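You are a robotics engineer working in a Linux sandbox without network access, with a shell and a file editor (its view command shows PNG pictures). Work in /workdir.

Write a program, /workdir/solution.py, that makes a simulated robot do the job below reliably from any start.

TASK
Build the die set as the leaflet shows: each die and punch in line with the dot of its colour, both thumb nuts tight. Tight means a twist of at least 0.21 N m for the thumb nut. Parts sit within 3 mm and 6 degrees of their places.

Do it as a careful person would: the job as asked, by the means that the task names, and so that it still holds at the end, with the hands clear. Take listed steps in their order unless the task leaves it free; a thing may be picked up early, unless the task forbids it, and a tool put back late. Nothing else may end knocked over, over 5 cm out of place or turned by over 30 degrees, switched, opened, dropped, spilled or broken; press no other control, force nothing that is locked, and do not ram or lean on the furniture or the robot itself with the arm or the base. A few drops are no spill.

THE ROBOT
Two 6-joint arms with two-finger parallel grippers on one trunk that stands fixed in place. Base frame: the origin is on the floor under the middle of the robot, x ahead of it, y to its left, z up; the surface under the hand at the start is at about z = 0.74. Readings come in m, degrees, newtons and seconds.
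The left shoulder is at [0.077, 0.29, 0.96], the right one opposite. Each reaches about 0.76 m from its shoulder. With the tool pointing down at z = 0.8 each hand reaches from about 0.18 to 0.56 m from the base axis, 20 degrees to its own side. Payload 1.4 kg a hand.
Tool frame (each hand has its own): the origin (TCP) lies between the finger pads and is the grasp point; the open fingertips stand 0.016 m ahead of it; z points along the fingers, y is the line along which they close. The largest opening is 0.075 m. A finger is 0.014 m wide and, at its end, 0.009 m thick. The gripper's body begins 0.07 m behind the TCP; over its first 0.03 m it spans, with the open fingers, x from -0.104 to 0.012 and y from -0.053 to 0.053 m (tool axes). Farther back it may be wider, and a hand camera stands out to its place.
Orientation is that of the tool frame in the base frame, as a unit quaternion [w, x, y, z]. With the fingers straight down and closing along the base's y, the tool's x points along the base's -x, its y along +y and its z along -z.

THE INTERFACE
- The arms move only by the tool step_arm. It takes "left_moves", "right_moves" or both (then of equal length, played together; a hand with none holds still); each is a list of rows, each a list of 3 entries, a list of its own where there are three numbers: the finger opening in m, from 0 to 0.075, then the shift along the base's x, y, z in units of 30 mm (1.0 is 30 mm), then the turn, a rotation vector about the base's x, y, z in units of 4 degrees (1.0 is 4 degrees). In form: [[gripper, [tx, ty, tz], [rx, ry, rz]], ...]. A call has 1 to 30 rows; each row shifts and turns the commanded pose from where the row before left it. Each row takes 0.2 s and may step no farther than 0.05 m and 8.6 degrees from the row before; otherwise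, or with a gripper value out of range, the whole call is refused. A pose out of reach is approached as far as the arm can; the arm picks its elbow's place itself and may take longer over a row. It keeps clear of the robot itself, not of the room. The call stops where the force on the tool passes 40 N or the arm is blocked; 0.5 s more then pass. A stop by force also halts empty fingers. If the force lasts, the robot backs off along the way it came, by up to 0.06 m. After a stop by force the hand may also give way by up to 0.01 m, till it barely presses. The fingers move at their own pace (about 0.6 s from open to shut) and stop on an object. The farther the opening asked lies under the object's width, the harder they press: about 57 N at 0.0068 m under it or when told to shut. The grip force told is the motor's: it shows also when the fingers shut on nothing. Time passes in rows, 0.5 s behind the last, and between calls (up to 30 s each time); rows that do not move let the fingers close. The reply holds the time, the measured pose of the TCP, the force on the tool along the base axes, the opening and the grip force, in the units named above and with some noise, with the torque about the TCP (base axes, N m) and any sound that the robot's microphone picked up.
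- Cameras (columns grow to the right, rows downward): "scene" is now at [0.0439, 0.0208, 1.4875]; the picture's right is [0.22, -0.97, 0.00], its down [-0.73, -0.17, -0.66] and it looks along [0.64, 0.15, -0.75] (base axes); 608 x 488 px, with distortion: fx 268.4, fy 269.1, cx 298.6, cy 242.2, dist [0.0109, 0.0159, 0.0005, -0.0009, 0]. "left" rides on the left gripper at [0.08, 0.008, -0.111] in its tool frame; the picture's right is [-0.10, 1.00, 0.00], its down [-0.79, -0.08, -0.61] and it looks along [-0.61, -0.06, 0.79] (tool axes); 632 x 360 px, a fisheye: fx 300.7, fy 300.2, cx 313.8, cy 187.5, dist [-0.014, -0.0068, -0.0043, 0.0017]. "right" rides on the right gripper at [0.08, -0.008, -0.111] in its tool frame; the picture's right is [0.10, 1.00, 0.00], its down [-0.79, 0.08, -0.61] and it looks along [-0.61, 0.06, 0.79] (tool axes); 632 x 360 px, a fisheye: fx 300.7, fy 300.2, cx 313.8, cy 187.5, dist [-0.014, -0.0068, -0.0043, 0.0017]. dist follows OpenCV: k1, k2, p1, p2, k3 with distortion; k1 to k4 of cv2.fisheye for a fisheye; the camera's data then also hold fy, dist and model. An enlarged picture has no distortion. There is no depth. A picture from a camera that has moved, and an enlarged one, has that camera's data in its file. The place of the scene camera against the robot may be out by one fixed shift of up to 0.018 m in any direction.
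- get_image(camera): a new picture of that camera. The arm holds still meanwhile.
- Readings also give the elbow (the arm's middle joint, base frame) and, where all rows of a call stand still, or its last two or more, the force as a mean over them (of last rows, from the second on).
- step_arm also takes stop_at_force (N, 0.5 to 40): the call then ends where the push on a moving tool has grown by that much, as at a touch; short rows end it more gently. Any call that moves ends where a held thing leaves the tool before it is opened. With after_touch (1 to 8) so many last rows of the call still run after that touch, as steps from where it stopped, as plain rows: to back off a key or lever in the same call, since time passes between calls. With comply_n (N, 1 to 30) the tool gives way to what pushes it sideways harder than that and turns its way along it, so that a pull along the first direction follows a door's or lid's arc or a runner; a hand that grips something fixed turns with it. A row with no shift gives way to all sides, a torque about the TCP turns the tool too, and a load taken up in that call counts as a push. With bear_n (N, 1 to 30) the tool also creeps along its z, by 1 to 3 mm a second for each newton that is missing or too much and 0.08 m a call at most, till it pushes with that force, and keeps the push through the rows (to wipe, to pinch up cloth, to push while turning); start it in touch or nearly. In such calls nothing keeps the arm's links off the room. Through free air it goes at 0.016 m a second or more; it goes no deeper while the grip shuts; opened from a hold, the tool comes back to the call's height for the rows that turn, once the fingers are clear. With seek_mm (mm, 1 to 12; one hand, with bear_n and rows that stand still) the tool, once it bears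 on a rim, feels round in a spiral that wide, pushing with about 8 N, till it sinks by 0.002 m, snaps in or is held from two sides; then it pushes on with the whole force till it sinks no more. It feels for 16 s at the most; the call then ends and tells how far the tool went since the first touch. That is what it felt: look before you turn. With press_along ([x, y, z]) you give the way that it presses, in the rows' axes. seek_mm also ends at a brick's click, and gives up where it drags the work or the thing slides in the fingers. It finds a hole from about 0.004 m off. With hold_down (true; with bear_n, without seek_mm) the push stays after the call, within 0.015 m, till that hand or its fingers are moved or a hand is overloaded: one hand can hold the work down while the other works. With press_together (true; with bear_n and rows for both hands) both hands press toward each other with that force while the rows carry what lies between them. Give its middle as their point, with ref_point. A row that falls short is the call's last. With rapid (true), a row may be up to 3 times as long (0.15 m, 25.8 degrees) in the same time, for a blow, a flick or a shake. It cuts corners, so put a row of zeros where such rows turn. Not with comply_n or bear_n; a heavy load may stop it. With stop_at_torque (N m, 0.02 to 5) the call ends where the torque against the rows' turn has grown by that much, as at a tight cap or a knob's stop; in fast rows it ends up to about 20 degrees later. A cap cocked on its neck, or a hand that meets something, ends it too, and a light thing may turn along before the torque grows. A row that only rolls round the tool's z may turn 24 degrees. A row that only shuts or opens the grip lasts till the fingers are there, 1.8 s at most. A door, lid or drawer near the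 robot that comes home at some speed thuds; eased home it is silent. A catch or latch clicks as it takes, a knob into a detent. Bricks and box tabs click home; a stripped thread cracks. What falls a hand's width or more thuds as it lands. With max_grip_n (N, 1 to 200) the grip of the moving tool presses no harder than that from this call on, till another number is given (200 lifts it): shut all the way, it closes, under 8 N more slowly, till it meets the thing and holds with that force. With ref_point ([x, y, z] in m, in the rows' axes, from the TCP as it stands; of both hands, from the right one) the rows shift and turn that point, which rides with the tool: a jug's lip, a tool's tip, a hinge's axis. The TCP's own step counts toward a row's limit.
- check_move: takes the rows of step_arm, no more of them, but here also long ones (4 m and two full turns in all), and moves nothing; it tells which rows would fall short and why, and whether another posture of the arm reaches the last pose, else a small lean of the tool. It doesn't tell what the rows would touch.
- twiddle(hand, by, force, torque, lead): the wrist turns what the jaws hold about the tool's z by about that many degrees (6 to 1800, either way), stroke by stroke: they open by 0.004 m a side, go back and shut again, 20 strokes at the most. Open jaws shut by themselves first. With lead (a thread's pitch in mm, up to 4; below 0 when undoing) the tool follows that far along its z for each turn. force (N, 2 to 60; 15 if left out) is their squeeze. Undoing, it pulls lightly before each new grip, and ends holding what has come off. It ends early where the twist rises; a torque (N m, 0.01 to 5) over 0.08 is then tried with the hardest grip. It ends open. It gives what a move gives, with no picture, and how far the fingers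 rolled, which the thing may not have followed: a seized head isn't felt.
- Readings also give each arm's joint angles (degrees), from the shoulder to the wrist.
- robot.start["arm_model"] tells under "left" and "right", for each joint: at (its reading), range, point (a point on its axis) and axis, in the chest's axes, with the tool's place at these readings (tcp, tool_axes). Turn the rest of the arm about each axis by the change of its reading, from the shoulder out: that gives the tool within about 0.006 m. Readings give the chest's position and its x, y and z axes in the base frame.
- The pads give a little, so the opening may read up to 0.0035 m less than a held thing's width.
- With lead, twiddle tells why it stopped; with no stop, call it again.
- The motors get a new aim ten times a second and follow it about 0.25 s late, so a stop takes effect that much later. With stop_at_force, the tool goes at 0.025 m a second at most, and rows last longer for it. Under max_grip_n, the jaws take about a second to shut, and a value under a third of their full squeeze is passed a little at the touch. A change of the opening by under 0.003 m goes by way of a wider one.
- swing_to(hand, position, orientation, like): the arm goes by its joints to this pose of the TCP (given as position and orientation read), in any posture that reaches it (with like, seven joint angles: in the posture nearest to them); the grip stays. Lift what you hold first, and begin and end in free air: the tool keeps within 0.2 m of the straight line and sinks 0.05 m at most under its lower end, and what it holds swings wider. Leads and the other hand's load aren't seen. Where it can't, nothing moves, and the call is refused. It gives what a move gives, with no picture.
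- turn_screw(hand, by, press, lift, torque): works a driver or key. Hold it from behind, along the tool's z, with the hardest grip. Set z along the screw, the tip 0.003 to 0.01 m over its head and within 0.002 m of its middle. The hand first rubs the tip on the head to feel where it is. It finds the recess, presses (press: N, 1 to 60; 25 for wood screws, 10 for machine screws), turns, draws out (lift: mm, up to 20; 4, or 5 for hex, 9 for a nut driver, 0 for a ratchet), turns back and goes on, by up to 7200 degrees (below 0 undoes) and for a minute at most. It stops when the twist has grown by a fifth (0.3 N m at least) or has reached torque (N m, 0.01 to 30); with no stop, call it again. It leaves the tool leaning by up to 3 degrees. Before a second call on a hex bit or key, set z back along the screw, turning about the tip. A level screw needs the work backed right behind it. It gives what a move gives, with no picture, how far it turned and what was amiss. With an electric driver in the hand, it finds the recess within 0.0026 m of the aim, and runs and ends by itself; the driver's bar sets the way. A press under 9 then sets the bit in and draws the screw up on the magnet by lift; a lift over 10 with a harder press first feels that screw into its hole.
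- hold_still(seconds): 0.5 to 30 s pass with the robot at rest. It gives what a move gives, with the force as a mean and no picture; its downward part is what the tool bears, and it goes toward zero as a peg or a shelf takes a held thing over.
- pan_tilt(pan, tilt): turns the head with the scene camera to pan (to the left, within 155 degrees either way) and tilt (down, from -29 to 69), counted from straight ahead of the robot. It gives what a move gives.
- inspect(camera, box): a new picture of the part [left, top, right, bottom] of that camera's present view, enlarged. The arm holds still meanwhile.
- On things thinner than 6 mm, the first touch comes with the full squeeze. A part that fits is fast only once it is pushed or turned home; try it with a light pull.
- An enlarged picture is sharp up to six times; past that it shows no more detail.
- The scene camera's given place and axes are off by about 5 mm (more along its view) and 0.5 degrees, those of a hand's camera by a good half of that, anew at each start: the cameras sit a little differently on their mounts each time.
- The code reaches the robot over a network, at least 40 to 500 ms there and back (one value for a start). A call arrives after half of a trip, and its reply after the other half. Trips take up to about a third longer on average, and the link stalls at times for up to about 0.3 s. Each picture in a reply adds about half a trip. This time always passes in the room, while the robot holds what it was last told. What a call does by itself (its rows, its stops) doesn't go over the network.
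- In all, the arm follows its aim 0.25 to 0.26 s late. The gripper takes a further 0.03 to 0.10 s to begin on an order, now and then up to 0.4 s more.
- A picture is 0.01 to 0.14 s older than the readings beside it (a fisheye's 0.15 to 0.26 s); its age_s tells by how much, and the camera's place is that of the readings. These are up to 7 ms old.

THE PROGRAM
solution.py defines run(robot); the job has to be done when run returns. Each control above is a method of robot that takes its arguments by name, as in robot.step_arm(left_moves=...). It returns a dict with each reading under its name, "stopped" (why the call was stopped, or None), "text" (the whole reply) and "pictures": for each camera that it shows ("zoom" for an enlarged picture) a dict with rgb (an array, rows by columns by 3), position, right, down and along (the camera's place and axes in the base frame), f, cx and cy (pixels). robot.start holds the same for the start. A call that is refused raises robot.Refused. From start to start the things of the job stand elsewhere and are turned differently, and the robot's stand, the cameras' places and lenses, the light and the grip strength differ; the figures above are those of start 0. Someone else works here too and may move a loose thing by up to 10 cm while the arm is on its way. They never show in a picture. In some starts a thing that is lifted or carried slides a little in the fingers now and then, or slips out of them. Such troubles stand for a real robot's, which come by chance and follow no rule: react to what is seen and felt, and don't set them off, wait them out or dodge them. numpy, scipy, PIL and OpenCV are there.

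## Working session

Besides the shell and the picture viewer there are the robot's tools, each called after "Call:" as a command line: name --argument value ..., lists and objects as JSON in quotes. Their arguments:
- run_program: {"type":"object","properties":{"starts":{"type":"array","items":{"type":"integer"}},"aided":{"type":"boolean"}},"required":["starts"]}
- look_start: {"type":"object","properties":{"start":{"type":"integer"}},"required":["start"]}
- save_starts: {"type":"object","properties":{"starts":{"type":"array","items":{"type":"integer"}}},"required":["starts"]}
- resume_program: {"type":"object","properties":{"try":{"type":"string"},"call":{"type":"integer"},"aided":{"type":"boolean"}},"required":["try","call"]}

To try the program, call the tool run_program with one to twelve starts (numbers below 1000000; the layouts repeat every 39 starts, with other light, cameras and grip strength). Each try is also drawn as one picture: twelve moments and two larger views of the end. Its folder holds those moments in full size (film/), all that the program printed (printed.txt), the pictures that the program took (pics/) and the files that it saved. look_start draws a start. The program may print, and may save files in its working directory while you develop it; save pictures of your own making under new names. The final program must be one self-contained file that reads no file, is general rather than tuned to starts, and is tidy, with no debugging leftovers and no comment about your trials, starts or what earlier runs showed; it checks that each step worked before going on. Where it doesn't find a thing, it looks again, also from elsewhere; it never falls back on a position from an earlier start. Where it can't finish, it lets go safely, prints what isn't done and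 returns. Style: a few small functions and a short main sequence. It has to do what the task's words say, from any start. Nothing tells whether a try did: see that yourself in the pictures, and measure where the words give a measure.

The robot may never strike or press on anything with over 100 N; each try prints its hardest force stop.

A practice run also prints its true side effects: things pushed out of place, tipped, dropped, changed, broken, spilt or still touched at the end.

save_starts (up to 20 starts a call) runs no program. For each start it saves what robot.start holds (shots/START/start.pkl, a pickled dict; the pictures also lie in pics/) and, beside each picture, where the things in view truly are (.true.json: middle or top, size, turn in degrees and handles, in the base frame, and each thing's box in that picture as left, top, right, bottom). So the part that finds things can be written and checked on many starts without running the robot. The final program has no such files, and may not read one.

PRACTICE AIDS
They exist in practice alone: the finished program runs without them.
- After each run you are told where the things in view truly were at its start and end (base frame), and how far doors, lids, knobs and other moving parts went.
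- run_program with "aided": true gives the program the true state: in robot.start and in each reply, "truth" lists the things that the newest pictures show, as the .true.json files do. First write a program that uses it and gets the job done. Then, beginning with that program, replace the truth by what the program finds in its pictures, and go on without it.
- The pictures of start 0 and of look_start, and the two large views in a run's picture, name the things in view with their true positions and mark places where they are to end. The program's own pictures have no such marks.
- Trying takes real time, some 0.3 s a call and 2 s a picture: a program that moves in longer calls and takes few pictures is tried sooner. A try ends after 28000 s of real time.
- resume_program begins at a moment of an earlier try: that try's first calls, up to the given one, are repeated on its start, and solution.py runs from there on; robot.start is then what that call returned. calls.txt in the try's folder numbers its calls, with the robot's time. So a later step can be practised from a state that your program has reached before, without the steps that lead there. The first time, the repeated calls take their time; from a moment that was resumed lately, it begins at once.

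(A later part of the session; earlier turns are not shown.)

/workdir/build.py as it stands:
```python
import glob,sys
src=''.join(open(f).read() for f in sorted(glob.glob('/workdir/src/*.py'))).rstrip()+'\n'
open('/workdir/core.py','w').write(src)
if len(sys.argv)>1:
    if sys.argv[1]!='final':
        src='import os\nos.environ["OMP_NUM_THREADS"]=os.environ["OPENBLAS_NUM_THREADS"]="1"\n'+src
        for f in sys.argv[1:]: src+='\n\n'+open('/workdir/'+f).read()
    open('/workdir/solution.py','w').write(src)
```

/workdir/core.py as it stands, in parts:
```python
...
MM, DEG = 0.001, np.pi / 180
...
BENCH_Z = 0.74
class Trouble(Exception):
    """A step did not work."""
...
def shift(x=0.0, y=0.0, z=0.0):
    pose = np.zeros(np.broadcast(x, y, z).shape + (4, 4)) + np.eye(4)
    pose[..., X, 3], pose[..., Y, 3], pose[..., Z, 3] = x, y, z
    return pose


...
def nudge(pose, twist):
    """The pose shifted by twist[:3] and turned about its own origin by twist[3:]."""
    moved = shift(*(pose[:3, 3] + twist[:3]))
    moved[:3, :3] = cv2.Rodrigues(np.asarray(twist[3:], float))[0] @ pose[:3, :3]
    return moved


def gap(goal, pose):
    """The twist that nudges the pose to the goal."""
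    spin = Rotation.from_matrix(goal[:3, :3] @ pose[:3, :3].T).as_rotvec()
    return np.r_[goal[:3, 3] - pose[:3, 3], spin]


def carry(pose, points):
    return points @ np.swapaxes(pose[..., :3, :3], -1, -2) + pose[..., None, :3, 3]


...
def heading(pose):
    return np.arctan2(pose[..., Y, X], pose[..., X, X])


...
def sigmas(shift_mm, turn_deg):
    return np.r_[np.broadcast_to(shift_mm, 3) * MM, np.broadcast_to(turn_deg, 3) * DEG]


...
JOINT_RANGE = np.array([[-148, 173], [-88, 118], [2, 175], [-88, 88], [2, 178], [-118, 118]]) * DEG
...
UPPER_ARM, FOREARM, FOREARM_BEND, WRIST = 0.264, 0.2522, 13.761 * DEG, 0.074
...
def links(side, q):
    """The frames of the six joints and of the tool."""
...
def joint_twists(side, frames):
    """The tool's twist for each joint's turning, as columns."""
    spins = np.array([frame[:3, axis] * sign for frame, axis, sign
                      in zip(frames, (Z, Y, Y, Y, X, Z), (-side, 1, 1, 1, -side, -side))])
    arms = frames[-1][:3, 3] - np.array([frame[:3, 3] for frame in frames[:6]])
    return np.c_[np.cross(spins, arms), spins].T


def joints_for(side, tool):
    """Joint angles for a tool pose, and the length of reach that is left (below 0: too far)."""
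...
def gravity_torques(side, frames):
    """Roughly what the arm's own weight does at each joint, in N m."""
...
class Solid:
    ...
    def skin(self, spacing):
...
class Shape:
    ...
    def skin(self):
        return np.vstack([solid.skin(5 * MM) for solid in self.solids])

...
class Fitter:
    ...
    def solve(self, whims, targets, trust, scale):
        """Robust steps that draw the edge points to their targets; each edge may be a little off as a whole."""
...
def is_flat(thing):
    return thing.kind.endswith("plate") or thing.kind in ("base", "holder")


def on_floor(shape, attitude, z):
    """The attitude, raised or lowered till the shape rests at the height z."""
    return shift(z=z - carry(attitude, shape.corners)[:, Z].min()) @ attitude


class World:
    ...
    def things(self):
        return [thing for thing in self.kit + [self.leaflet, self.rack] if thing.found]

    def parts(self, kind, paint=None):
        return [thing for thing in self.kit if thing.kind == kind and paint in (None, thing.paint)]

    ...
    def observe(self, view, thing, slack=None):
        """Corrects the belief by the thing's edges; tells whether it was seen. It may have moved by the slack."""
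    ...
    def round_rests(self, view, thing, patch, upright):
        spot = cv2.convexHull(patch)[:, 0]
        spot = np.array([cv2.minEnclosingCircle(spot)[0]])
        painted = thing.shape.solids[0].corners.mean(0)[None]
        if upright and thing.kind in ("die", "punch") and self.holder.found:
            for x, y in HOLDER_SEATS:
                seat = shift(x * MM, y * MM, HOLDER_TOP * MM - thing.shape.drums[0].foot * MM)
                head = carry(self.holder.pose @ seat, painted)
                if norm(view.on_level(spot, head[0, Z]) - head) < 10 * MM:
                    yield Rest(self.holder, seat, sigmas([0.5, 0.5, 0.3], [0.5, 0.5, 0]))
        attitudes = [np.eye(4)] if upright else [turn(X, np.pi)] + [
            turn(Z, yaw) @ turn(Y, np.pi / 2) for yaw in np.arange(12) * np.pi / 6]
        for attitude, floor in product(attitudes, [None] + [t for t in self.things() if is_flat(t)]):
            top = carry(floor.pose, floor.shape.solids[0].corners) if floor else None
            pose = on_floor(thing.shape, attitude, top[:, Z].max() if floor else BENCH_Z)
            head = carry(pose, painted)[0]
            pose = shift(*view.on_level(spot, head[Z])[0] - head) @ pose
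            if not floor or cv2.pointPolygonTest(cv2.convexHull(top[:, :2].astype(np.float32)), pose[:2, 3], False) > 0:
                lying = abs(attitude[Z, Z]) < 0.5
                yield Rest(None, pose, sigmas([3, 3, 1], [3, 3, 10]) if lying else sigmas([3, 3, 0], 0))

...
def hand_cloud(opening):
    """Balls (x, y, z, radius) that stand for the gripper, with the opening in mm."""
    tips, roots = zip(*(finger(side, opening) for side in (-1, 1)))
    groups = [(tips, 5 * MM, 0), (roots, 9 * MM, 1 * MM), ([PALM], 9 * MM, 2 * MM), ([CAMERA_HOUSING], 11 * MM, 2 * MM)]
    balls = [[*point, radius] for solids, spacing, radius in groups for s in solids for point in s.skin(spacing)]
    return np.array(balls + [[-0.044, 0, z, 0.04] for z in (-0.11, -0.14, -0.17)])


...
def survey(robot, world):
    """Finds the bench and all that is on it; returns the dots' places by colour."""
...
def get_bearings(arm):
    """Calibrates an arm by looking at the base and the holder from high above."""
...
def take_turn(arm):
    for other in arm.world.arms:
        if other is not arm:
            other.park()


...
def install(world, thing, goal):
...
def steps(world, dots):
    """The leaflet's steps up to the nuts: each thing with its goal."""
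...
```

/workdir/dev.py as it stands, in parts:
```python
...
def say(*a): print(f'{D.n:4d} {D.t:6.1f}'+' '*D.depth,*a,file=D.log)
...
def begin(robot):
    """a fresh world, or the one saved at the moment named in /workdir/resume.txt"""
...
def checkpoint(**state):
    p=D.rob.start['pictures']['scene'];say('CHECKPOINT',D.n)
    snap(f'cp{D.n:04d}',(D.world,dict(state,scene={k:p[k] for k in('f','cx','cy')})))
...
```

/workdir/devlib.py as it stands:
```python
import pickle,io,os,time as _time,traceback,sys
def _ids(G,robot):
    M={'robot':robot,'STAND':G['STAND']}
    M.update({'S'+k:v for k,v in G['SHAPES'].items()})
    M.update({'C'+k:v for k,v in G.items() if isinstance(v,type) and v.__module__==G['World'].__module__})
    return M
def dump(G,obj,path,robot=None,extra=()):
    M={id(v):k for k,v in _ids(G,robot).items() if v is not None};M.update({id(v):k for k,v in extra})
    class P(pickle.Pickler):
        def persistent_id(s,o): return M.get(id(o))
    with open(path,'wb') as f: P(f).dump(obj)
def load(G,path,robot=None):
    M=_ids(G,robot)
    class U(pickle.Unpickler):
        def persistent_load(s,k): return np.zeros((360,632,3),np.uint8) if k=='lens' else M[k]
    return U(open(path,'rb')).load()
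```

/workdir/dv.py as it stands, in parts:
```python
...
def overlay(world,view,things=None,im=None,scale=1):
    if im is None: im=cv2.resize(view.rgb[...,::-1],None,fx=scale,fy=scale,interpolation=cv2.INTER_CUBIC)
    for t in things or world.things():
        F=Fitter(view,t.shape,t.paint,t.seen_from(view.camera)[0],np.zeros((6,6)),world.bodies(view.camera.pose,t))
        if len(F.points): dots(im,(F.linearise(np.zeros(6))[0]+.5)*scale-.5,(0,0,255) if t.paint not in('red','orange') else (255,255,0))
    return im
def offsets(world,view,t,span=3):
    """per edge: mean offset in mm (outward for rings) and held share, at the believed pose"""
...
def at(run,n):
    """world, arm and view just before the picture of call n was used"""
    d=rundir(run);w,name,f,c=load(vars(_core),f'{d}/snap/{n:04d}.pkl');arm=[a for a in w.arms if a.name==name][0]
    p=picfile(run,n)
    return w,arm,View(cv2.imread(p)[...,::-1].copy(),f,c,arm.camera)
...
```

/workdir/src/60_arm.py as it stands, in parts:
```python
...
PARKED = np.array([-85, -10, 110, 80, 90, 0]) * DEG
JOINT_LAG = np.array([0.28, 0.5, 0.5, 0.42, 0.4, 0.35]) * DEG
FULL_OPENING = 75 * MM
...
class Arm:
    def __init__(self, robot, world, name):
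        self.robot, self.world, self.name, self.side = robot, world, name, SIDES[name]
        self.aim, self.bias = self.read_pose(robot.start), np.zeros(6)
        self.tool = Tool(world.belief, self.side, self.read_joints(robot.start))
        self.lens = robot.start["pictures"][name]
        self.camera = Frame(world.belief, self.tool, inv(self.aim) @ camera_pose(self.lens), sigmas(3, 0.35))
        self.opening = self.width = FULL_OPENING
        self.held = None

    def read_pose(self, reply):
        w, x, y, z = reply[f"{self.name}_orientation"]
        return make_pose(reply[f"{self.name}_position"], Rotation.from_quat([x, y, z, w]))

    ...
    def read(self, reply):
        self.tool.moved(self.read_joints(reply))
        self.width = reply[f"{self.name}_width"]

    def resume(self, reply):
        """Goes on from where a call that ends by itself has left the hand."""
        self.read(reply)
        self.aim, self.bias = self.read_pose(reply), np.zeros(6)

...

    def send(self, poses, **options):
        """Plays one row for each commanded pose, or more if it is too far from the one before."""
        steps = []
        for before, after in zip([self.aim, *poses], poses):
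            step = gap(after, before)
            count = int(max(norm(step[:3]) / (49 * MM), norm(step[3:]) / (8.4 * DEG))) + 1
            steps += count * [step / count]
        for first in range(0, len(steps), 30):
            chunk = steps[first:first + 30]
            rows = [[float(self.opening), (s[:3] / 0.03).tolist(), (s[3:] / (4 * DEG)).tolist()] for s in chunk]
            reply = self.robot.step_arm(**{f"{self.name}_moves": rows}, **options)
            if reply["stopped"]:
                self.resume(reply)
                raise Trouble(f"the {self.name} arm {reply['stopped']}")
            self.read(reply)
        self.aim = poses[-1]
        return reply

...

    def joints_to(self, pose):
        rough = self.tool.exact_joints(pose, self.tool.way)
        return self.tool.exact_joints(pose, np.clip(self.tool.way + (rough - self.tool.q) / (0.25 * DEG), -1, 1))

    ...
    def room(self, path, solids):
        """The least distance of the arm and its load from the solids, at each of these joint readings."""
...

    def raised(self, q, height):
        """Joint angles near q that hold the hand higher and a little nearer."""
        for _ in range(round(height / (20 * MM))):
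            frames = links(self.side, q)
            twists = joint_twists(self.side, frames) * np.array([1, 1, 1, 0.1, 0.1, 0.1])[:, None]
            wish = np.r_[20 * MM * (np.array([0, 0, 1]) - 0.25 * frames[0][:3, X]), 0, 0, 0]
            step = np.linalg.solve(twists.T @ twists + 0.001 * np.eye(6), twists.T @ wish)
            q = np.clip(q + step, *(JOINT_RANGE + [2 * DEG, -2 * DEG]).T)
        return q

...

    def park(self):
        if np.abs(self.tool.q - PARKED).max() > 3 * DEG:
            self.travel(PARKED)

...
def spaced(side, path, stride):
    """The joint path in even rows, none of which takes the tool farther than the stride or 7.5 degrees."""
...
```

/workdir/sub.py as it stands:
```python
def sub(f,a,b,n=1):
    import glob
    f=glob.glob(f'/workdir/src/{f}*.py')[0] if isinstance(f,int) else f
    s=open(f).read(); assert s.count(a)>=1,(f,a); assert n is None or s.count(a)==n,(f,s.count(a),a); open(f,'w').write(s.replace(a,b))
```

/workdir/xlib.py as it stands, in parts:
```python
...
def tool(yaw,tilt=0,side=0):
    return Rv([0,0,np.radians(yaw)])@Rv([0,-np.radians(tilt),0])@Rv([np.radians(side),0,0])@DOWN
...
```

```bash
cd /workdir && python3 - <<'E'
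from sub import sub
s=open('src/60_arm.py').read()
a=s.index("    def send(self");b=s.index("    def joints_to(self")
s=s[:a]+'''    def rows_to(self, poses):
        """Rows that lead the aim through the poses, in steps that the robot takes without rounding."""
        rows, grain = [], sigmas(0.1, 0.01)
        for pose in poses:
            step = gap(pose, self.aim)
            for left in range(int(max(norm(step[:3]) / (49 * MM), norm(step[3:]) / (8.4 * DEG))) + 1, 0, -1):
                step = (gap(pose, self.aim) / left / grain).round() * grain
                rows.append([float(self.opening), (step[:3] / 0.03).tolist(), (step[3:] / (4 * DEG)).tolist()])
                self.aim = nudge(self.aim, step)
        return rows

    def send(self, poses):
        rows = self.rows_to(poses)
        for first in range(0, len(rows), 30):
            reply = self.robot.step_arm(**{f"{self.name}_moves": rows[first:first + 30]})
            if reply["stopped"]:
                self.resume(reply)
                raise Trouble(f"the {self.name} arm {reply['stopped']}")
            self.read(reply)

    def lag(self, q):
        """How far friction lets each joint trail its aim."""
        return JOINT_LAG + LAG_BY_LOAD * np.abs(gravity_torques(self.side, links(self.side, q)))

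    def follow(self, path, stride, free=True):
        """Leads the joints along the path, aiming ahead by their lag; free moves show where the aim truly is."""
        start, last = self.tool.q, path[-1] - path[max(len(path) - 4, 0)]
        lead = self.lag(path[-1]) * np.sign(last) * (np.abs(last) > 0.05 * DEG)
        aims = np.vstack([joints_for(self.side, self.aim)[0], path[1:] + lead])
        aims = np.clip(aims, *(JOINT_RANGE + [0.3 * DEG, -0.3 * DEG]).T)
        aims[:, 2] = np.maximum(aims[:, 2], FOREARM_BEND + DEG)
        poses = links(self.side, spaced(self.side, aims, stride))[-1]
        self.send([*poses[1:], poses[-1]])
        if free:
            strain, lag = aims[-1] - self.tool.q, self.lag(self.tool.q)
            slid = (np.abs(self.tool.q - start) > 0.4 * DEG) & (lead != 0)
            surplus = strain - np.where(slid, lead, np.clip(strain, -lag, lag))
            self.aim = links(self.side, aims[-1] - surplus / min(self.moves + 1, 5))[-1]
            self.moves += slid.sum() > 2

'''+s[b:]
a=s.index("    def raised(self");b=s.index("    def park(self")
s=s[:a]+'''    def ladder(self, q):
        """Joint readings from q upward in steps of 20 mm: straight up, or as nearly so as the arm can."""
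        rungs, limits = [q], (JOINT_RANGE + [3 * DEG, -3 * DEG]).T
        for _ in range(8):
            frames = links(self.side, rungs[-1])
            q, reach = joints_for(self.side, shift(z=20 * MM) @ frames[-1])
            if reach < 4 * MM or (np.clip(q, *limits) != q).any():
                twists = joint_twists(self.side, frames) * np.array([1, 1, 1, 0.1, 0.1, 0.1])[:, None]
                wish = np.r_[20 * MM * (np.array([0, 0, 1]) - 0.25 * frames[0][:3, X]), 0, 0, 0]
                q = rungs[-1] + np.linalg.solve(twists.T @ twists + 0.001 * np.eye(6), twists.T @ wish)
            rungs.append(np.clip(q, *limits))
        return rungs

    def travel(self, goal):
        """Goes by the joints to these readings, on the lowest way that is clear."""
        solids, start = self.world.solids(self.held), self.tool.q
        ends, ascent, descent = self.room(np.array([start, goal]), solids), self.ladder(start), self.ladder(goal)
        best = (-np.inf, None)
        for first, second in sorted(product((0, 2, 4, 6, 8), repeat=2), key=sum):
            path = spaced(self.side, np.array(ascent[:first + 1] + descent[second::-1]), 12 * MM)
            places = links(self.side, path)[-1][:, :3, 3]
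            from_ends = norm(places[:, None, :2] - places[[0, -1], :2], axis=2)
            wanted = np.minimum((ends - 3 * MM + 0.4 * from_ends).min(1), 22 * MM)
            best = max(best, ((self.room(path, solids) - wanted).min(), path), key=lambda way: way[0])
            if best[0] >= 0:
                break
        if best[0] < -10 * MM:
            raise Trouble(f"there is no clear way for the {self.name} arm")
        self.follow(best[1], 32 * MM if self.held else 42 * MM)

'''+s[b:]
open('src/60_arm.py','w').write(s)
sub(60,"JOINT_LAG = np.array([0.28, 0.5, 0.5, 0.42, 0.4, 0.35]) * DEG","JOINT_LAG = np.array([0.25, 0.2, 0.2, 0.33, 0.38, 0.35]) * DEG\nLAG_BY_LOAD = np.array([0, 0.056, 0.045, 0.1, 0.1, 0.1]) * DEG")
sub(60,"self.aim, self.bias = self.read_pose(robot.start), np.zeros(6)","self.aim, self.moves = self.read_pose(robot.start), 4")
sub(60,"self.aim, self.bias = self.read_pose(reply), np.zeros(6)","self.aim, self.moves = self.read_pose(reply), 0")
sub(50,'''            if not floor or cv2.pointPolygonTest(cv2.convexHull(top[:, :2].astype(np.float32)), pose[:2, 3], False) > 0:
''','''            below = [flat for flat in flats if is_over(flat, pose[:3, 3])]
            if (floor in below) if floor else not {self.base, self.holder} & set(below):
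''')
sub(50,'''        for attitude, floor in product(attitudes, [None] + [t for t in self.things() if is_flat(t)]):
            top = carry(floor.pose, floor.shape.solids[0].corners) if floor else None
            pose = on_floor(thing.shape, attitude, top[:, Z].max() if floor else BENCH_Z)
''','''        flats = [other for other in self.things() if is_flat(other)]
        for attitude, floor in product(attitudes, [None] + flats):
            level = carry(floor.pose, floor.shape.solids[0].corners)[:, Z].max() if floor else BENCH_Z
            pose = on_floor(thing.shape, attitude, level)
''')
sub(50,'''def on_floor(''','''def is_over(flat, point):
    return (np.abs(carry(inv(flat.pose), point[None])[0, :2]) < flat.shape.solids[0].corners[:, :2].max(0)).all()


def on_floor(''')
E
python3 build.py; python3 - <<'E'
from dv import *
np.set_printoptions(precision=2)
for n in (14,23,29,31,34,40):
    w,arm,v=at('012',n)
    for t in (w.holder,w.parts('die','green')[0],w.parts('die','yellow')[0],w.parts('punch','red')[0],w.parts('spacer')[0],w.parts('spacer')[1]):
        if w.observe(v,t): print(n,t,{k:tuple(np.round(x,2).tolist()) for k,x in offsets(w,v,t,5).items()})
E
```

```text
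14 silver holder {0: (0.18, 1.0, 0.02), 1: (0.16, 1.0, 0.01), 2: (0.01, 1.0, 0.0), 3: (-0.12, 1.0, 0.03), 5: (-0.13, 1.0, 0.02), 6: (-0.2, 1.0, 0.05)}
14 green die {0: (-0.16, 1.0, 0.29), 1: (-0.05, 1.0, 0.04), 2: (-0.23, 1.0, 0.15), 3: (-0.26, 1.0, 0.13), 4: (-0.4, 1.0, 0.13), 5: (-0.83, 1.0, 0.2)}
14 yellow die {0: (0.0, 1.0, 0.13), 1: (-0.02, 1.0, 0.05), 2: (-0.02, 1.0, 0.15), 4: (-0.18, 1.0, 0.13), 5: (-0.13, 1.0, 0.11)}
14 red punch {0: (-0.03, 1.0, 0.09), 1: (-0.16, 1.0, 0.05), 3: (-0.09, 1.0, 0.02), 4: (-0.01, 1.0, 0.02)}
14 bronze spacer {0: (-0.16, 1.0, 0.19), 1: (-0.39, 1.0, 0.01), 3: (0.07, 1.0, 0.02), 5: (-0.6, 1.0, 0.2)}
23 silver holder {0: (-0.45, 1.0, 0.03), 1: (0.44, 1.0, 0.01), 2: (0.01, 1.0, 0.11), 3: (-0.07, 1.0, 0.02), 5: (0.08, 1.0, 0.05), 7: (-0.12, 1.0, 0.16)}
23 green die {0: (0.04, 1.0, 0.11), 1: (-0.05, 1.0, 0.03), 2: (-0.27, 1.0, 0.06), 3: (0.17, 1.0, 0.56), 4: (-0.82, 1.0, 0.23), 5: (-0.35, 1.0, 0.26)}
23 yellow die {0: (0.01, 1.0, 0.27), 1: (-0.05, 1.0, 0.05), 2: (-0.31, 1.0, 0.14), 4: (-0.4, 1.0, 0.13), 5: (0.02, 1.0, 0.03)}
23 red punch {0: (-0.1, 1.0, 0.26), 1: (-0.29, 1.0, 0.04), 3: (-0.17, 1.0, 0.01), 4: (-0.02, 1.0, 0.01)}
23 bronze spacer {0: (-0.26, 1.0, 0.04), 1: (-0.04, 1.0, 0.2), 3: (-0.03, 1.0, 0.05), 4: (-0.64, 1.0, 0.4)}
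29 green die {0: (-0.11, 1.0, 0.27), 1: (0.0, 1.0, 0.02), 2: (-0.1, 1.0, 0.08), 3: (-0.38, 1.0, 0.11), 4: (-0.33, 1.0, 0.23), 5: (0.05, 1.0, 0.04)}
29 bronze spacer {0: (-0.31, 1.0, 0.1), 1: (-0.35, 1.0, 0.02), 3: (0.1, 1.0, 0.02), 4: (-0.41, 1.0, 0.04), 5: (-0.4, 1.0, 0.02)}
29 bronze spacer {0: (-0.23, 1.0, 0.05), 1: (-0.05, 1.0, 0.07), 3: (-0.46, 1.0, 0.3), 4: (-0.05, 0.83, 0.25), 5: (-0.01, 1.0, 0.03)}
31 green die {0: (0.12, 1.0, 0.12), 1: (0.01, 1.0, 0.02), 2: (0.05, 1.0, 0.04), 3: (-0.23, 1.0, 0.07), 4: (-0.07, 1.0, 0.17), 5: (-0.16, 1.0, 0.19)}
31 bronze spacer {0: (-0.17, 1.0, 0.09), 1: (-0.35, 1.0, 0.01), 3: (0.1, 1.0, 0.01), 4: (-0.46, 1.0, 0.07)}
31 bronze spacer {0: (-0.17, 1.0, 0.06), 1: (-0.0, 1.0, 0.12), 3: (0.07, 1.0, 0.15), 4: (-0.06, 1.0, 0.09), 5: (0.02, 1.0, 0.02)}
34 green die {0: (0.11, 1.0, 0.18), 1: (0.03, 1.0, 0.02), 2: (0.11, 1.0, 0.03), 3: (-0.08, 1.0, 0.03), 4: (0.06, 1.0, 0.17), 5: (0.06, 1.0, 0.13)}
34 bronze spacer {0: (-0.16, 1.0, 0.07), 1: (-0.34, 1.0, 0.01), 3: (0.12, 1.0, 0.01), 4: (-0.45, 1.0, 0.09)}
34 bronze spacer {0: (-0.14, 1.0, 0.08), 1: (-0.03, 1.0, 0.2), 3: (0.11, 1.0, 0.03), 4: (0.02, 1.0, 0.03), 5: (0.01, 1.0, 0.0)}
40 green die {0: (0.1, 1.0, 0.06), 1: (0.04, 1.0, 0.06), 2: (0.02, 1.0, 0.02), 3: (-0.05, 0.5, 0.12)}
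40 bronze spacer {0: (-0.14, 1.0, 0.13), 1: (-0.02, 1.0, 0.04), 3: (-0.03, 1.0, 0.38), 4: (0.01, 1.0, 0.05), 5: (0.09, 1.0, 0.03)}
```

```bash
cd /workdir && python3 - <<'E'
from sub import sub
sub(20,'''            painted = self.solids[0].skin(np.ptp(self.solids[0].corners, axis=0).min() / 3)
''','''            size = np.ptp(self.solids[0].corners, axis=0)
            painted = self.solids[0].skin(size.min() / 4)
            painted = painted[(painted[:, Z] > size[Z] - MM) | (size[Z] < size[X] > 0.1) ^ True]
''')
sub(20,"painted = painted[(painted[:, Z] > size[Z] - MM) | (size[Z] < size[X] > 0.1) ^ True]","painted = painted[painted[:, Z] > size[Z] - MM] if size[Y] > 50 * MM else painted")
E
cat > x7.py <<'E'
@guarded
def run(robot):
    rob,w,st=begin(robot)
    if st is None:
        dots=survey(rob,w);say(dots)
        for arm in w.arms[::-1]:
            take_turn(arm);get_bearings(arm)
        st=dict(dots=dots,i=0)
    for i,(t,g) in list(enumerate(steps(w,st['dots'])))[st['i']:7]:
        checkpoint(dots=st['dots'],i=i)
        install(w,t,g)
E
python3 build.py dev.py x7.py
```

```text
(no output)
```

Call:
run_program --starts '[3]' --aided true

```text
start 3: the program ran to its end; ended at 157 s after 124 calls; force stops 0; side effects: ds die red is still touched; ds leaflet is still touched; picture: runs/016_start3/film.png
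truly, at the start (base frame, m): die set base middle [0.319, 0.273, 0.804], turned -65.0 degrees; green die middle [0.279, -0.067, 0.752], turned 142.0 degrees; green punch middle [0.39, -0.103, 0.777], turned -100.0 degrees; red die middle [0.353, -0.056, 0.798], turned -100.0 degrees; red punch middle [0.376, -0.182, 0.777], turned -100.0 degrees; yellow die middle [0.333, -0.174, 0.798], turned -100.0 degrees; yellow punch middle [0.396, -0.064, 0.777], turned -100.0 degrees; blue die middle [0.262, -0.213, 0.752], turned -152.0 degrees; blue punch middle [0.383, -0.142, 0.777], turned -100.0 degrees; black stripper plate middle [0.367, 0.618, 0.756], turned -96.0 degrees; silver punch plate middle [0.442, 0.611, 0.757], turned -96.0 degrees; orange top plate middle [0.258, 0.529, 0.752], turned 119.0 degrees; bronze spacer middle [0.275, -0.015, 0.748], turned 86.0 degrees; purple spring middle [0.284, 0.057, 0.756], turned -159.0 degrees; bronze spacer middle [0.258, -0.112, 0.748], turned 165.0 degrees; purple spring middle [0.344, 0.082, 0.756], turned 30.0 degrees
truly, at the end (base frame, m): die set base middle [0.319, 0.273, 0.804], turned -65.0 degrees; green die middle [0.303, 0.307, 0.764], turned -121.0 degrees; green punch middle [0.39, -0.103, 0.777], turned -100.0 degrees; red die middle [0.317, 0.285, 0.776], turned 67.0 degrees; red punch middle [0.376, -0.182, 0.777], turned -100.0 degrees; yellow die middle [0.333, -0.174, 0.798], turned -100.0 degrees; yellow punch middle [0.396, -0.064, 0.777], turned -100.0 degrees; blue die middle [0.262, -0.213, 0.752], turned -152.0 degrees; blue punch middle [0.383, -0.142, 0.777], turned -100.0 degrees; black stripper plate middle [0.367, 0.618, 0.756], turned -96.0 degrees; silver punch plate middle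 [0.442, 0.611, 0.757], turned -96.0 degrees; orange top plate middle [0.258, 0.529, 0.752], turned 119.0 degrees; bronze spacer middle [0.275, -0.015, 0.748], turned 86.0 degrees; purple spring middle [0.284, 0.057, 0.756], turned -159.0 degrees; bronze spacer middle [0.258, -0.112, 0.748], turned 165.0 degrees; purple spring middle [0.344, 0.082, 0.756], turned 30.0 degrees
EXC 124 Trouble('the red die does not go in')
cpu 22
```

```bash
cd /workdir; grep -v "search\|MISS silver holder" runs/016_start3/dev.log | sed -n '/CHECKPOINT/,$p' | grep -v "see silver [hp]\|see black str\|see orange" | cut -c1-130 | head -120
```

```text
  27   49.7 CHECKPOINT 27
  27   49.7 plan cost 4.3 0.7s
  27   49.7 PICK green die left tilt -10 roll 0 [-0.3 -0.9 32. ]
  28   53.9  travel left [ 67.8  55.7  62.1  66.4  96.6 -38.9] miss [ 0.1  0.3 -0.3 -0.2  0.7  0.3]
  29   53.9  see green die 0.87 d [ 1.9 -0.2  1.3  0.3  0.2 -0.1] sd[0.5 0.1 1. ] f876
  30   55.2  slide 3.5 miss [ 1.7 -0.7  0.6 -0.5 -0.2 -0. ] F [-1.1, 1.9, 0.1]
  31   56.6  slide 25.4 miss [ 0.8  0.1  0.   0.  -0.1 -0. ] F [-0.3, -1.0, 0.8]
  32   56.6  see green die 0.73 d [-2.   0.2 -0.6  0.2 -0.4  0.1] sd[0.5 0.1 0.8] f895
  33   58.2  slide 14.7 miss [-0.6 -1.  -0.4 -0.  -0.1 -0.1] F [-0.1, -0.4, 1.4]
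  34   58.2  see green die 0.73 d [-0.1 -0.  -0.1  0.1 -0.2  0. ] sd[0.4 0.1 0.6] f910
  35   59.5  slide 1.3 miss [ 0.3  0.9 -0.2  0.3 -0.1 -0. ] F [-1.0, -0.6, -0.2]
  36   60.5  grip 0.0 -> 16.4 53.2
  37   62.1  slide 40.0 miss [-1.1  0.6  1.1  0.4  0.1 -0.1] F [2.7, -7.4, -3.2]
  38   62.1  see green die 0.70/0.76 d [-1.2  0.  -0.6 -0.1 -0.5 -0.1] sd[0.4 0.1 0.7] f1388
  38   62.1 hold [ 0.8  0.  -0.4 -0.1 -0.1 -0.1]
  38   62.1 PUT green die silver base [-37.5   0.   12. ]
  38   62.1  release 0.0
  39   67.8  travel left [  1.6  23.  120.   44.2  92.  -10.1] miss [-0.1  0.3 -0.   0.2 -0.4  0.4]
  40   67.8   see green die 0.71/0.81 d [-0.  -0.   0.1  0.   0.1 -0. ] sd[0.4 0.1 0.7] f364
  40   67.8   see silver base 0.89 d [ 3.5 -1.2  0.8 -0.   0.6  0.3] sd[0.2 0.1 0.4] f364
  40   67.8  over [ 0.9 -5.1 31.2] entry 12 L1.1
  41   69.4  slide 16.4 miss [ 1.8 -0.3  0.2 -0.  -0.1  0. ] F [-3.2, 0.2, 1.2]
  42   70.4  slide 1.8 miss [ 2.1 -0.3  1.3 -0.1 -0.4 -0.1] F [-0.5, -0.1, -0.6]
  43   71.4  slide 2.5 miss [ 0.   0.4  0.3  0.2 -0.1  0.1] F [-1.7, 1.4, -1.4]
  44   71.4   see green die 0.78 d [-0.  -0.   0.   0.1 -0.  -0. ] sd[0.4 0.1 0.6] f369
  44   71.4   see silver base 0.88 d [ 0.7 -1.   0.2  0.   0.   0.1] sd[0.2 0.1 0.4] f369
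  44   71.4  over [ 0.2 -0.9 15.1] entry 12 L0.2
  45   72.8  slide 1.0 miss [-1.   0.6 -0.1  0.   0.1 -0. ] F [4.4, 0.7, -3.0]
  46   73.8  slide 1.1 miss [ 0.3  0.2  0.6  0.  -0.  -0. ] F [1.5, 0.4, 0.0]
  47   75.4  slide 8.9 miss [-0.9  0.1 -0.8  0.   0.2 -0. ] F [-0.2, -0.8, 1.5]
  48   75.4   see green die 0.55/0.58 d [-0. -0.  0.  0.  0. -0.] sd[0.3 0.1 0.6] f366
  48   75.4   see silver base 0.91 d [-0.2  0.1 -0.2  0.1 -0.1 -0.1] sd[0.2 0.1 0.4] f366
  48   75.4  over [-0.3 -0.8  6.7] entry 12 L0.1
  49   76.8  slide 6.7 miss [-0.1  0.3  0.5  0.1  0.1  0.1] F [-4.4, -1.6, 1.2]
  50   77.8  grip 28.0 -> 28.4 0.1
  51   79.2  slide 25.0 miss [ 0.8  0.1  0.5  0.  -0.3  0. ] F [-1.8, -1.3, -1.5]
  52   79.2  see silver base 0.92 d [ 0.3 -0.4 -0.   0.   0.   0.1] sd[0.2 0.1 0.4] f373
  52   79.2  see green die 0.77 d [ 0.2 -0.1  0.1 -0.1 -0.2 -0. ] sd[0.3 0.2 0.5] f373
  52   79.2 result green die [-0.1 -0.2 -0.1] L0.2
  52   79.2 CHECKPOINT 52
  52   79.2 plan cost 7.7 0.7s
  52   79.2 PICK red die left tilt -20 roll 0 [-1.2  2.1 32.4]
  53   85.8  travel left [ 64.6  40.6  82.2  52.3 109.3 -93.2] miss [ 0.3 -0.3  0.5 -0.2  0.7 -0.3]
  54   85.8  see red die 0.84 d [ 0.9  0.7 -0.1  0.  -0.1 -0. ] sd[0.5 0.2 0.9] f894
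  55   87.3  slide 22.0 miss [ 0.3 -0.2  0.7 -0.2 -0.2  0.1] F [-0.6, 1.7, 1.9]
  56   87.3  see red die 0.98 d [-0.1 -0.2  0.  -0.   0.1  0. ] sd[0.4 0.1 0.6] f903
  57   88.9  slide 15.2 miss [-0.3  0.  -0.3  0.1 -0.   0.1] F [0.8, -0.4, 1.7]
  58   88.9  see red die 0.77 d [-0.   0.2 -0.2  0.  -0.1  0. ] sd[0.3 0.1 0.5] f912
  59   90.2  grip 0.0 -> 17.4 52.9
  60   91.8  slide 40.0 miss [ 0.3 -0.7  0.3 -0.3 -0.2  0.2] F [-1.0, 0.5, -3.5]
  61   91.8  see red die 0.91 d [ 0.6  0.   0.3  0.   0.6 -0. ] sd[0.4 0.1 0.7] f1398
  61   91.8 hold [ 0.3  0.  -0.8  0.1  0.5 -0.1]
  61   91.8 PUT red die silver base [-12.5   0.   12. ]
  61   91.8  release 7.0
  62   98.8  travel left [  0.8  33.9 107.3  56.1  88.    8.3] miss [-0.6  0.3  0.2  0.1 -0.8  0.1]
  63   98.8   see red die 0.77 d [ 0.1  0.  -0.  -0.1  0.1  0.2] sd[0.4 0.1 0.7] f380
  63   98.8   see silver base 0.90 d [ 0.2 -0.5  0.8  0.   0.   0.1] sd[0.2 0.1 0.4] f380
  63   98.8  over [-2.1  2.6 32.2] entry 12 L1.0
  64  100.4  slide 17.0 miss [-3.9  0.6 -2.1 -0.1  1.   0.1] F [0.3, 0.3, 2.6]
  65  101.4  slide 4.4 miss [-2.2  0.4 -1.7 -0.1  0.7  0.2] F [-1.4, 0.2, 2.5]
  66  102.4  slide 2.8 miss [-1.4  0.6 -1.6 -0.   0.4  0.1] F [-2.0, 0.2, 2.3]
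  67  103.4  slide 2.2 miss [-1.   0.3 -1.3  0.   0.3  0. ] F [-2.6, -0.4, 2.1]
  68  104.4  slide 1.7 miss [-1.1  0.1 -1.1 -0.   0.3 -0. ] F [-1.5, -1.4, 2.1]
  69  104.4   see red die 0.83 d [-0.1  0.   0.2 -0.1  0.1  0.2] sd[0.4 0.1 0.6] f380
  69  104.4   see silver base 0.92 d [ 0.4  0.4 -0.3 -0.   0.  -0. ] sd[0.2 0.1 0.4] f380
  69  104.4  over [-0.2  1.7 15.9] entry 12 L0.3
  70  105.7  slide 1.6 miss [-1.3  0.7 -0.3 -0.1  0.2 -0. ] F [-1.8, -1.3, 2.9]
  71  106.7  slide 1.6 miss [-0.7 -0.1 -0.5  0.   0.1  0.1] F [2.3, -0.6, -0.4]
  72  107.7  slide 0.8 miss [-0.3  0.1  0.3 -0.   0.  -0. ] F [-1.5, -0.9, 2.7]
  73  109.1  slide 9.2 miss [-1.7  0.  -5.9 -0.1  0.4  0. ] F [-3.1, -0.4, 4.4]
  74  109.1   see red die 0.81 d [ 0.1  0.  -0.  -0.1  0.   0.3] sd[0.3 0.1 0.6] f379
  74  109.1   see silver base 0.90 d [ 0.3 -0.2  0.8 -0.   0.1  0. ] sd[0.2 0.1 0.4] f379
  74  109.1  over [-1.2  2.  12.6] entry 12 L0.4
  75  110.6  slide 3.6 miss [ 0.   0.3 -0.5  0.1 -0.   0. ] F [5.0, -1.1, -0.9]
  76  110.6   see red die 0.83 d [-0.1  0.   0.2 -0.1  0.   0.2] sd[0.3 0.1 0.6] f380
  76  110.6   see silver base 0.81 d [-0.  -0.4 -1.1  0.1 -0.2 -0. ] sd[0.2 0.1 0.4] f380
  76  110.6  over [ 0.1 -0.3 14.8] entry 12 L0.2
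  77  112.8  slide 8.8 miss [ 0.1 -0.7 -4.2 -0.2  0.2 -0.2] F [-2.2, -0.5, 4.2]
  78  112.8   see red die 0.80 d [ 0.  -0.  -0.  -0.  -0.   0.1] sd[0.3 0.1 0.6] f380
  78  112.8   see silver base 0.92 d [ 0.  -0.2 -0.1 -0.   0.   0.1] sd[0.2 0.1 0.4] f380
  78  112.8  over [-0.9 -0.4 10.1] entry 12 L0.3
  79  114.3  slide 5.4 miss [ 3.5 -0.2 -0.3 -0.  -1.  -0. ] F [-2.3, 0.0, -2.5]
  80  115.3  slide 3.5 miss [ 2.9 -0.2 -0.1 -0.  -0.9 -0. ] F [1.4, 0.7, -1.4]
  81  116.5  slide 2.9 miss [ 2.9 -0.2 -0.1 -0.  -0.9 -0. ] F [1.0, 1.0, -2.6]
  82  117.5  slide 2.9 miss [ 2.9 -0.2 -0.1 -0.  -0.9 -0. ] F [-0.2, 0.7, -1.1]
  83  118.5  slide 2.9 miss [ 1.7 -0.2  0.6  0.  -0.4 -0.1] F [3.8, -0.3, -1.7]
  84  118.5   see red die 0.79 d [ 0.1  0.  -0.  -0.1  0.1  0.2] sd[0.3 0.1 0.6] f380
  84  118.5   see silver base 0.90 d [ 0.7 -0.2 -0.3 -0.   0.1  0.1] sd[0.2 0.1 0.4] f380
  84  118.5  over [ 0.3 -1.6 14.5] entry 12 L0.5
  85  119.8  slide 1.7 miss [ 1.  -0.4  1.2  0.  -0.4  0.1] F [2.9, 1.1, -1.9]
  86  120.8  slide 1.6 miss [-0.1 -0.4  0.9 -0.  -0.   0. ] F [1.9, 0.8, -1.7]
  87  122.6  slide 8.7 miss [-2.9  0.1 -4.3 -0.1  0.9 -0.3] F [-2.4, 1.7, 4.1]
  88  122.6   see red die 0.83 d [-0.  -0.  -0.  -0.  -0.   0.1] sd[0.3 0.1 0.5] f379
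  88  122.6   see silver base 0.92 d [-0.   0.2  0.6 -0.   0.  -0. ] sd[0.2 0.1 0.4] f379
  88  122.6  over [-1.2  3.3 10.9] entry 12 L1.0
  89  124.2  slide 5.5 miss [-1.2 -0.   1.5 -0.1  0.4 -0.2] F [0.4, -0.7, -3.3]
  90  125.2  slide 1.9 miss [-0.9  0.1  1.2 -0.1  0.3 -0.1] F [-1.2, 1.1, -2.4]
  91  126.3  slide 1.5 miss [-0.8 -0.   1.2 -0.   0.3 -0.1] F [0.1, 0.5, -2.3]
  92  127.3  slide 1.4 miss [-0.7 -0.   0.8 -0.1  0.1 -0. ] F [-2.6, 0.5, -1.0]
  93  128.3  slide 1.1 miss [-0.5  0.1  0.2 -0.1  0.1 -0.1] F [3.3, 0.0, -2.6]
  94  128.3   see red die 0.87 d [-0.1  0.   0.1 -0.1  0.   0.1] sd[0.3 0.1 0.5] f380
  94  128.3   see silver base 0.91 d [-0.2  0.  -0.2  0.  -0.1 -0.1] sd[0.2 0.1 0.4] f380
  94  128.3  over [-0.   0.4 15. ] entry 12 L0.1
  95  130.4  slide 9.0 miss [-3.   0.2 -5.4 -0.   0.8  0. ] F [-1.4, 0.6, 4.6]
  96  130.4   see red die 0.80 d [ 0.  -0.  -0.  -0.1 -0.   0.2] sd[0.3 0.1 0.5] f379
  96  130.4   see silver base 0.92 d [ 0.1  0.1  0.3  0.   0.  -0. ] sd[0.2 0.1 0.4] f379
  96  130.4  over [-1.2  3.4 11.6] entry 12 L0.8
  97  131.9  slide 5.0 miss [-0.9  0.4  0.5 -0.1  0.1  0. ] F [0.8, 0.4, -2.7]
  98  132.9  slide 1.1 miss [-0.8  0.2 -0.1 -0.   0.2  0.1] F [3.4, -0.2, -1.5]
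  99  133.9  slide 0.9 miss [ 0.8 -0.1 -0.2 -0.1 -0.1 -0. ] F [-2.6, -0.4, 0.5]
 100  135.0  slide 0.8 miss [-0.5  0.1  0.3 -0.   0.1  0. ] F [-1.9, 0.3, -1.2]
 101  136.0  slide 0.6 miss [-0.3  0.   0.1 -0.   0.  -0. ] F [-1.2, -0.9, -1.0]
 102  136.0   see red die 0.84 d [ 0.   0.  -0.  -0.  -0.   0.1] sd[0.3 0.1 0.5] f380
 102  136.0   see silver base 0.90 d [ 0.3 -0.2 -0.2 -0.   0.   0.1] sd[0.2 0.1 0.4] f380
 102  136.0  over [-0.4  0.3 15.2] entry 12 L0.1
 103  137.9  slide 9.2 miss [-2.2 -0.1 -4.5 -0.1  0.9  0. ] F [-1.7, 0.5, 4.0]
 104  137.9   see red die 0.80 d [ 0.  -0.  -0.  -0.  -0.   0.2] sd[0.3 0.1 0.5] f379
 104  137.9   see silver base 0.92 d [-0.5 -0.1 -0.2 -0.  -0.1  0. ] sd[0.2 0.1 0.4] f379
 104  137.9  over [-1.1  1.9 10.4] entry 12 L0.9
 105  139.4  slide 5.3 miss [ 0.7  0.4  1.3  0.1  0.  -0.2] F [1.1, -0.5, -2.2]
```

```bash
cd /workdir && ls runs/016_start3/film/ && python3 - <<'E'
from dv import *
import json
w,arm,v=at('016',104);print(arm.tool.q/DEG);T=arm.tool.pose;print(T)
balls=hand_cloud(17);P=carry(T,balls[:,:3]);s=w.leaflet.shape.solids[0];pl=s.planes@inv(w.leaflet.pose);d=(P@pl[:,:3].T+pl[:,3]).max(1)-balls[:,3];i=d.argsort()[:4];print(d[i]/MM,balls[i]/MM)
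print(w.leaflet.pose[:3,3],heading(w.leaflet.pose)/DEG)
im=overlay(w,v,scale=1);cv2.imwrite('tmp/a.png',im[::-1,::-1])
E
```

```text
00_0s.png
01_21s.png
02_35s.png
03_50s.png
04_61s.png
05_74s.png
06_92s.png
07_104s.png
08_118s.png
09_132s.png
10_149s.png
11_157s.png
[  0.484  35.852 109.277  51.143  87.501   9.296]
[[-0.942 -0.128 -0.31   0.31 ]
 [-0.12   0.992 -0.043  0.288]
 [ 0.313 -0.003 -0.95   0.794]
 [ 0.     0.     0.     1.   ]]
[12.051 13.405 14.126 14.404] [[-104.     -53.     -64.       2.   ]
 [-104.     -44.846  -66.769    2.   ]
 [-104.     -36.692  -66.769    2.   ]
 [-104.     -53.     -74.286    2.   ]]
[0.405 0.219 0.74 ] 1.295614423889441
```

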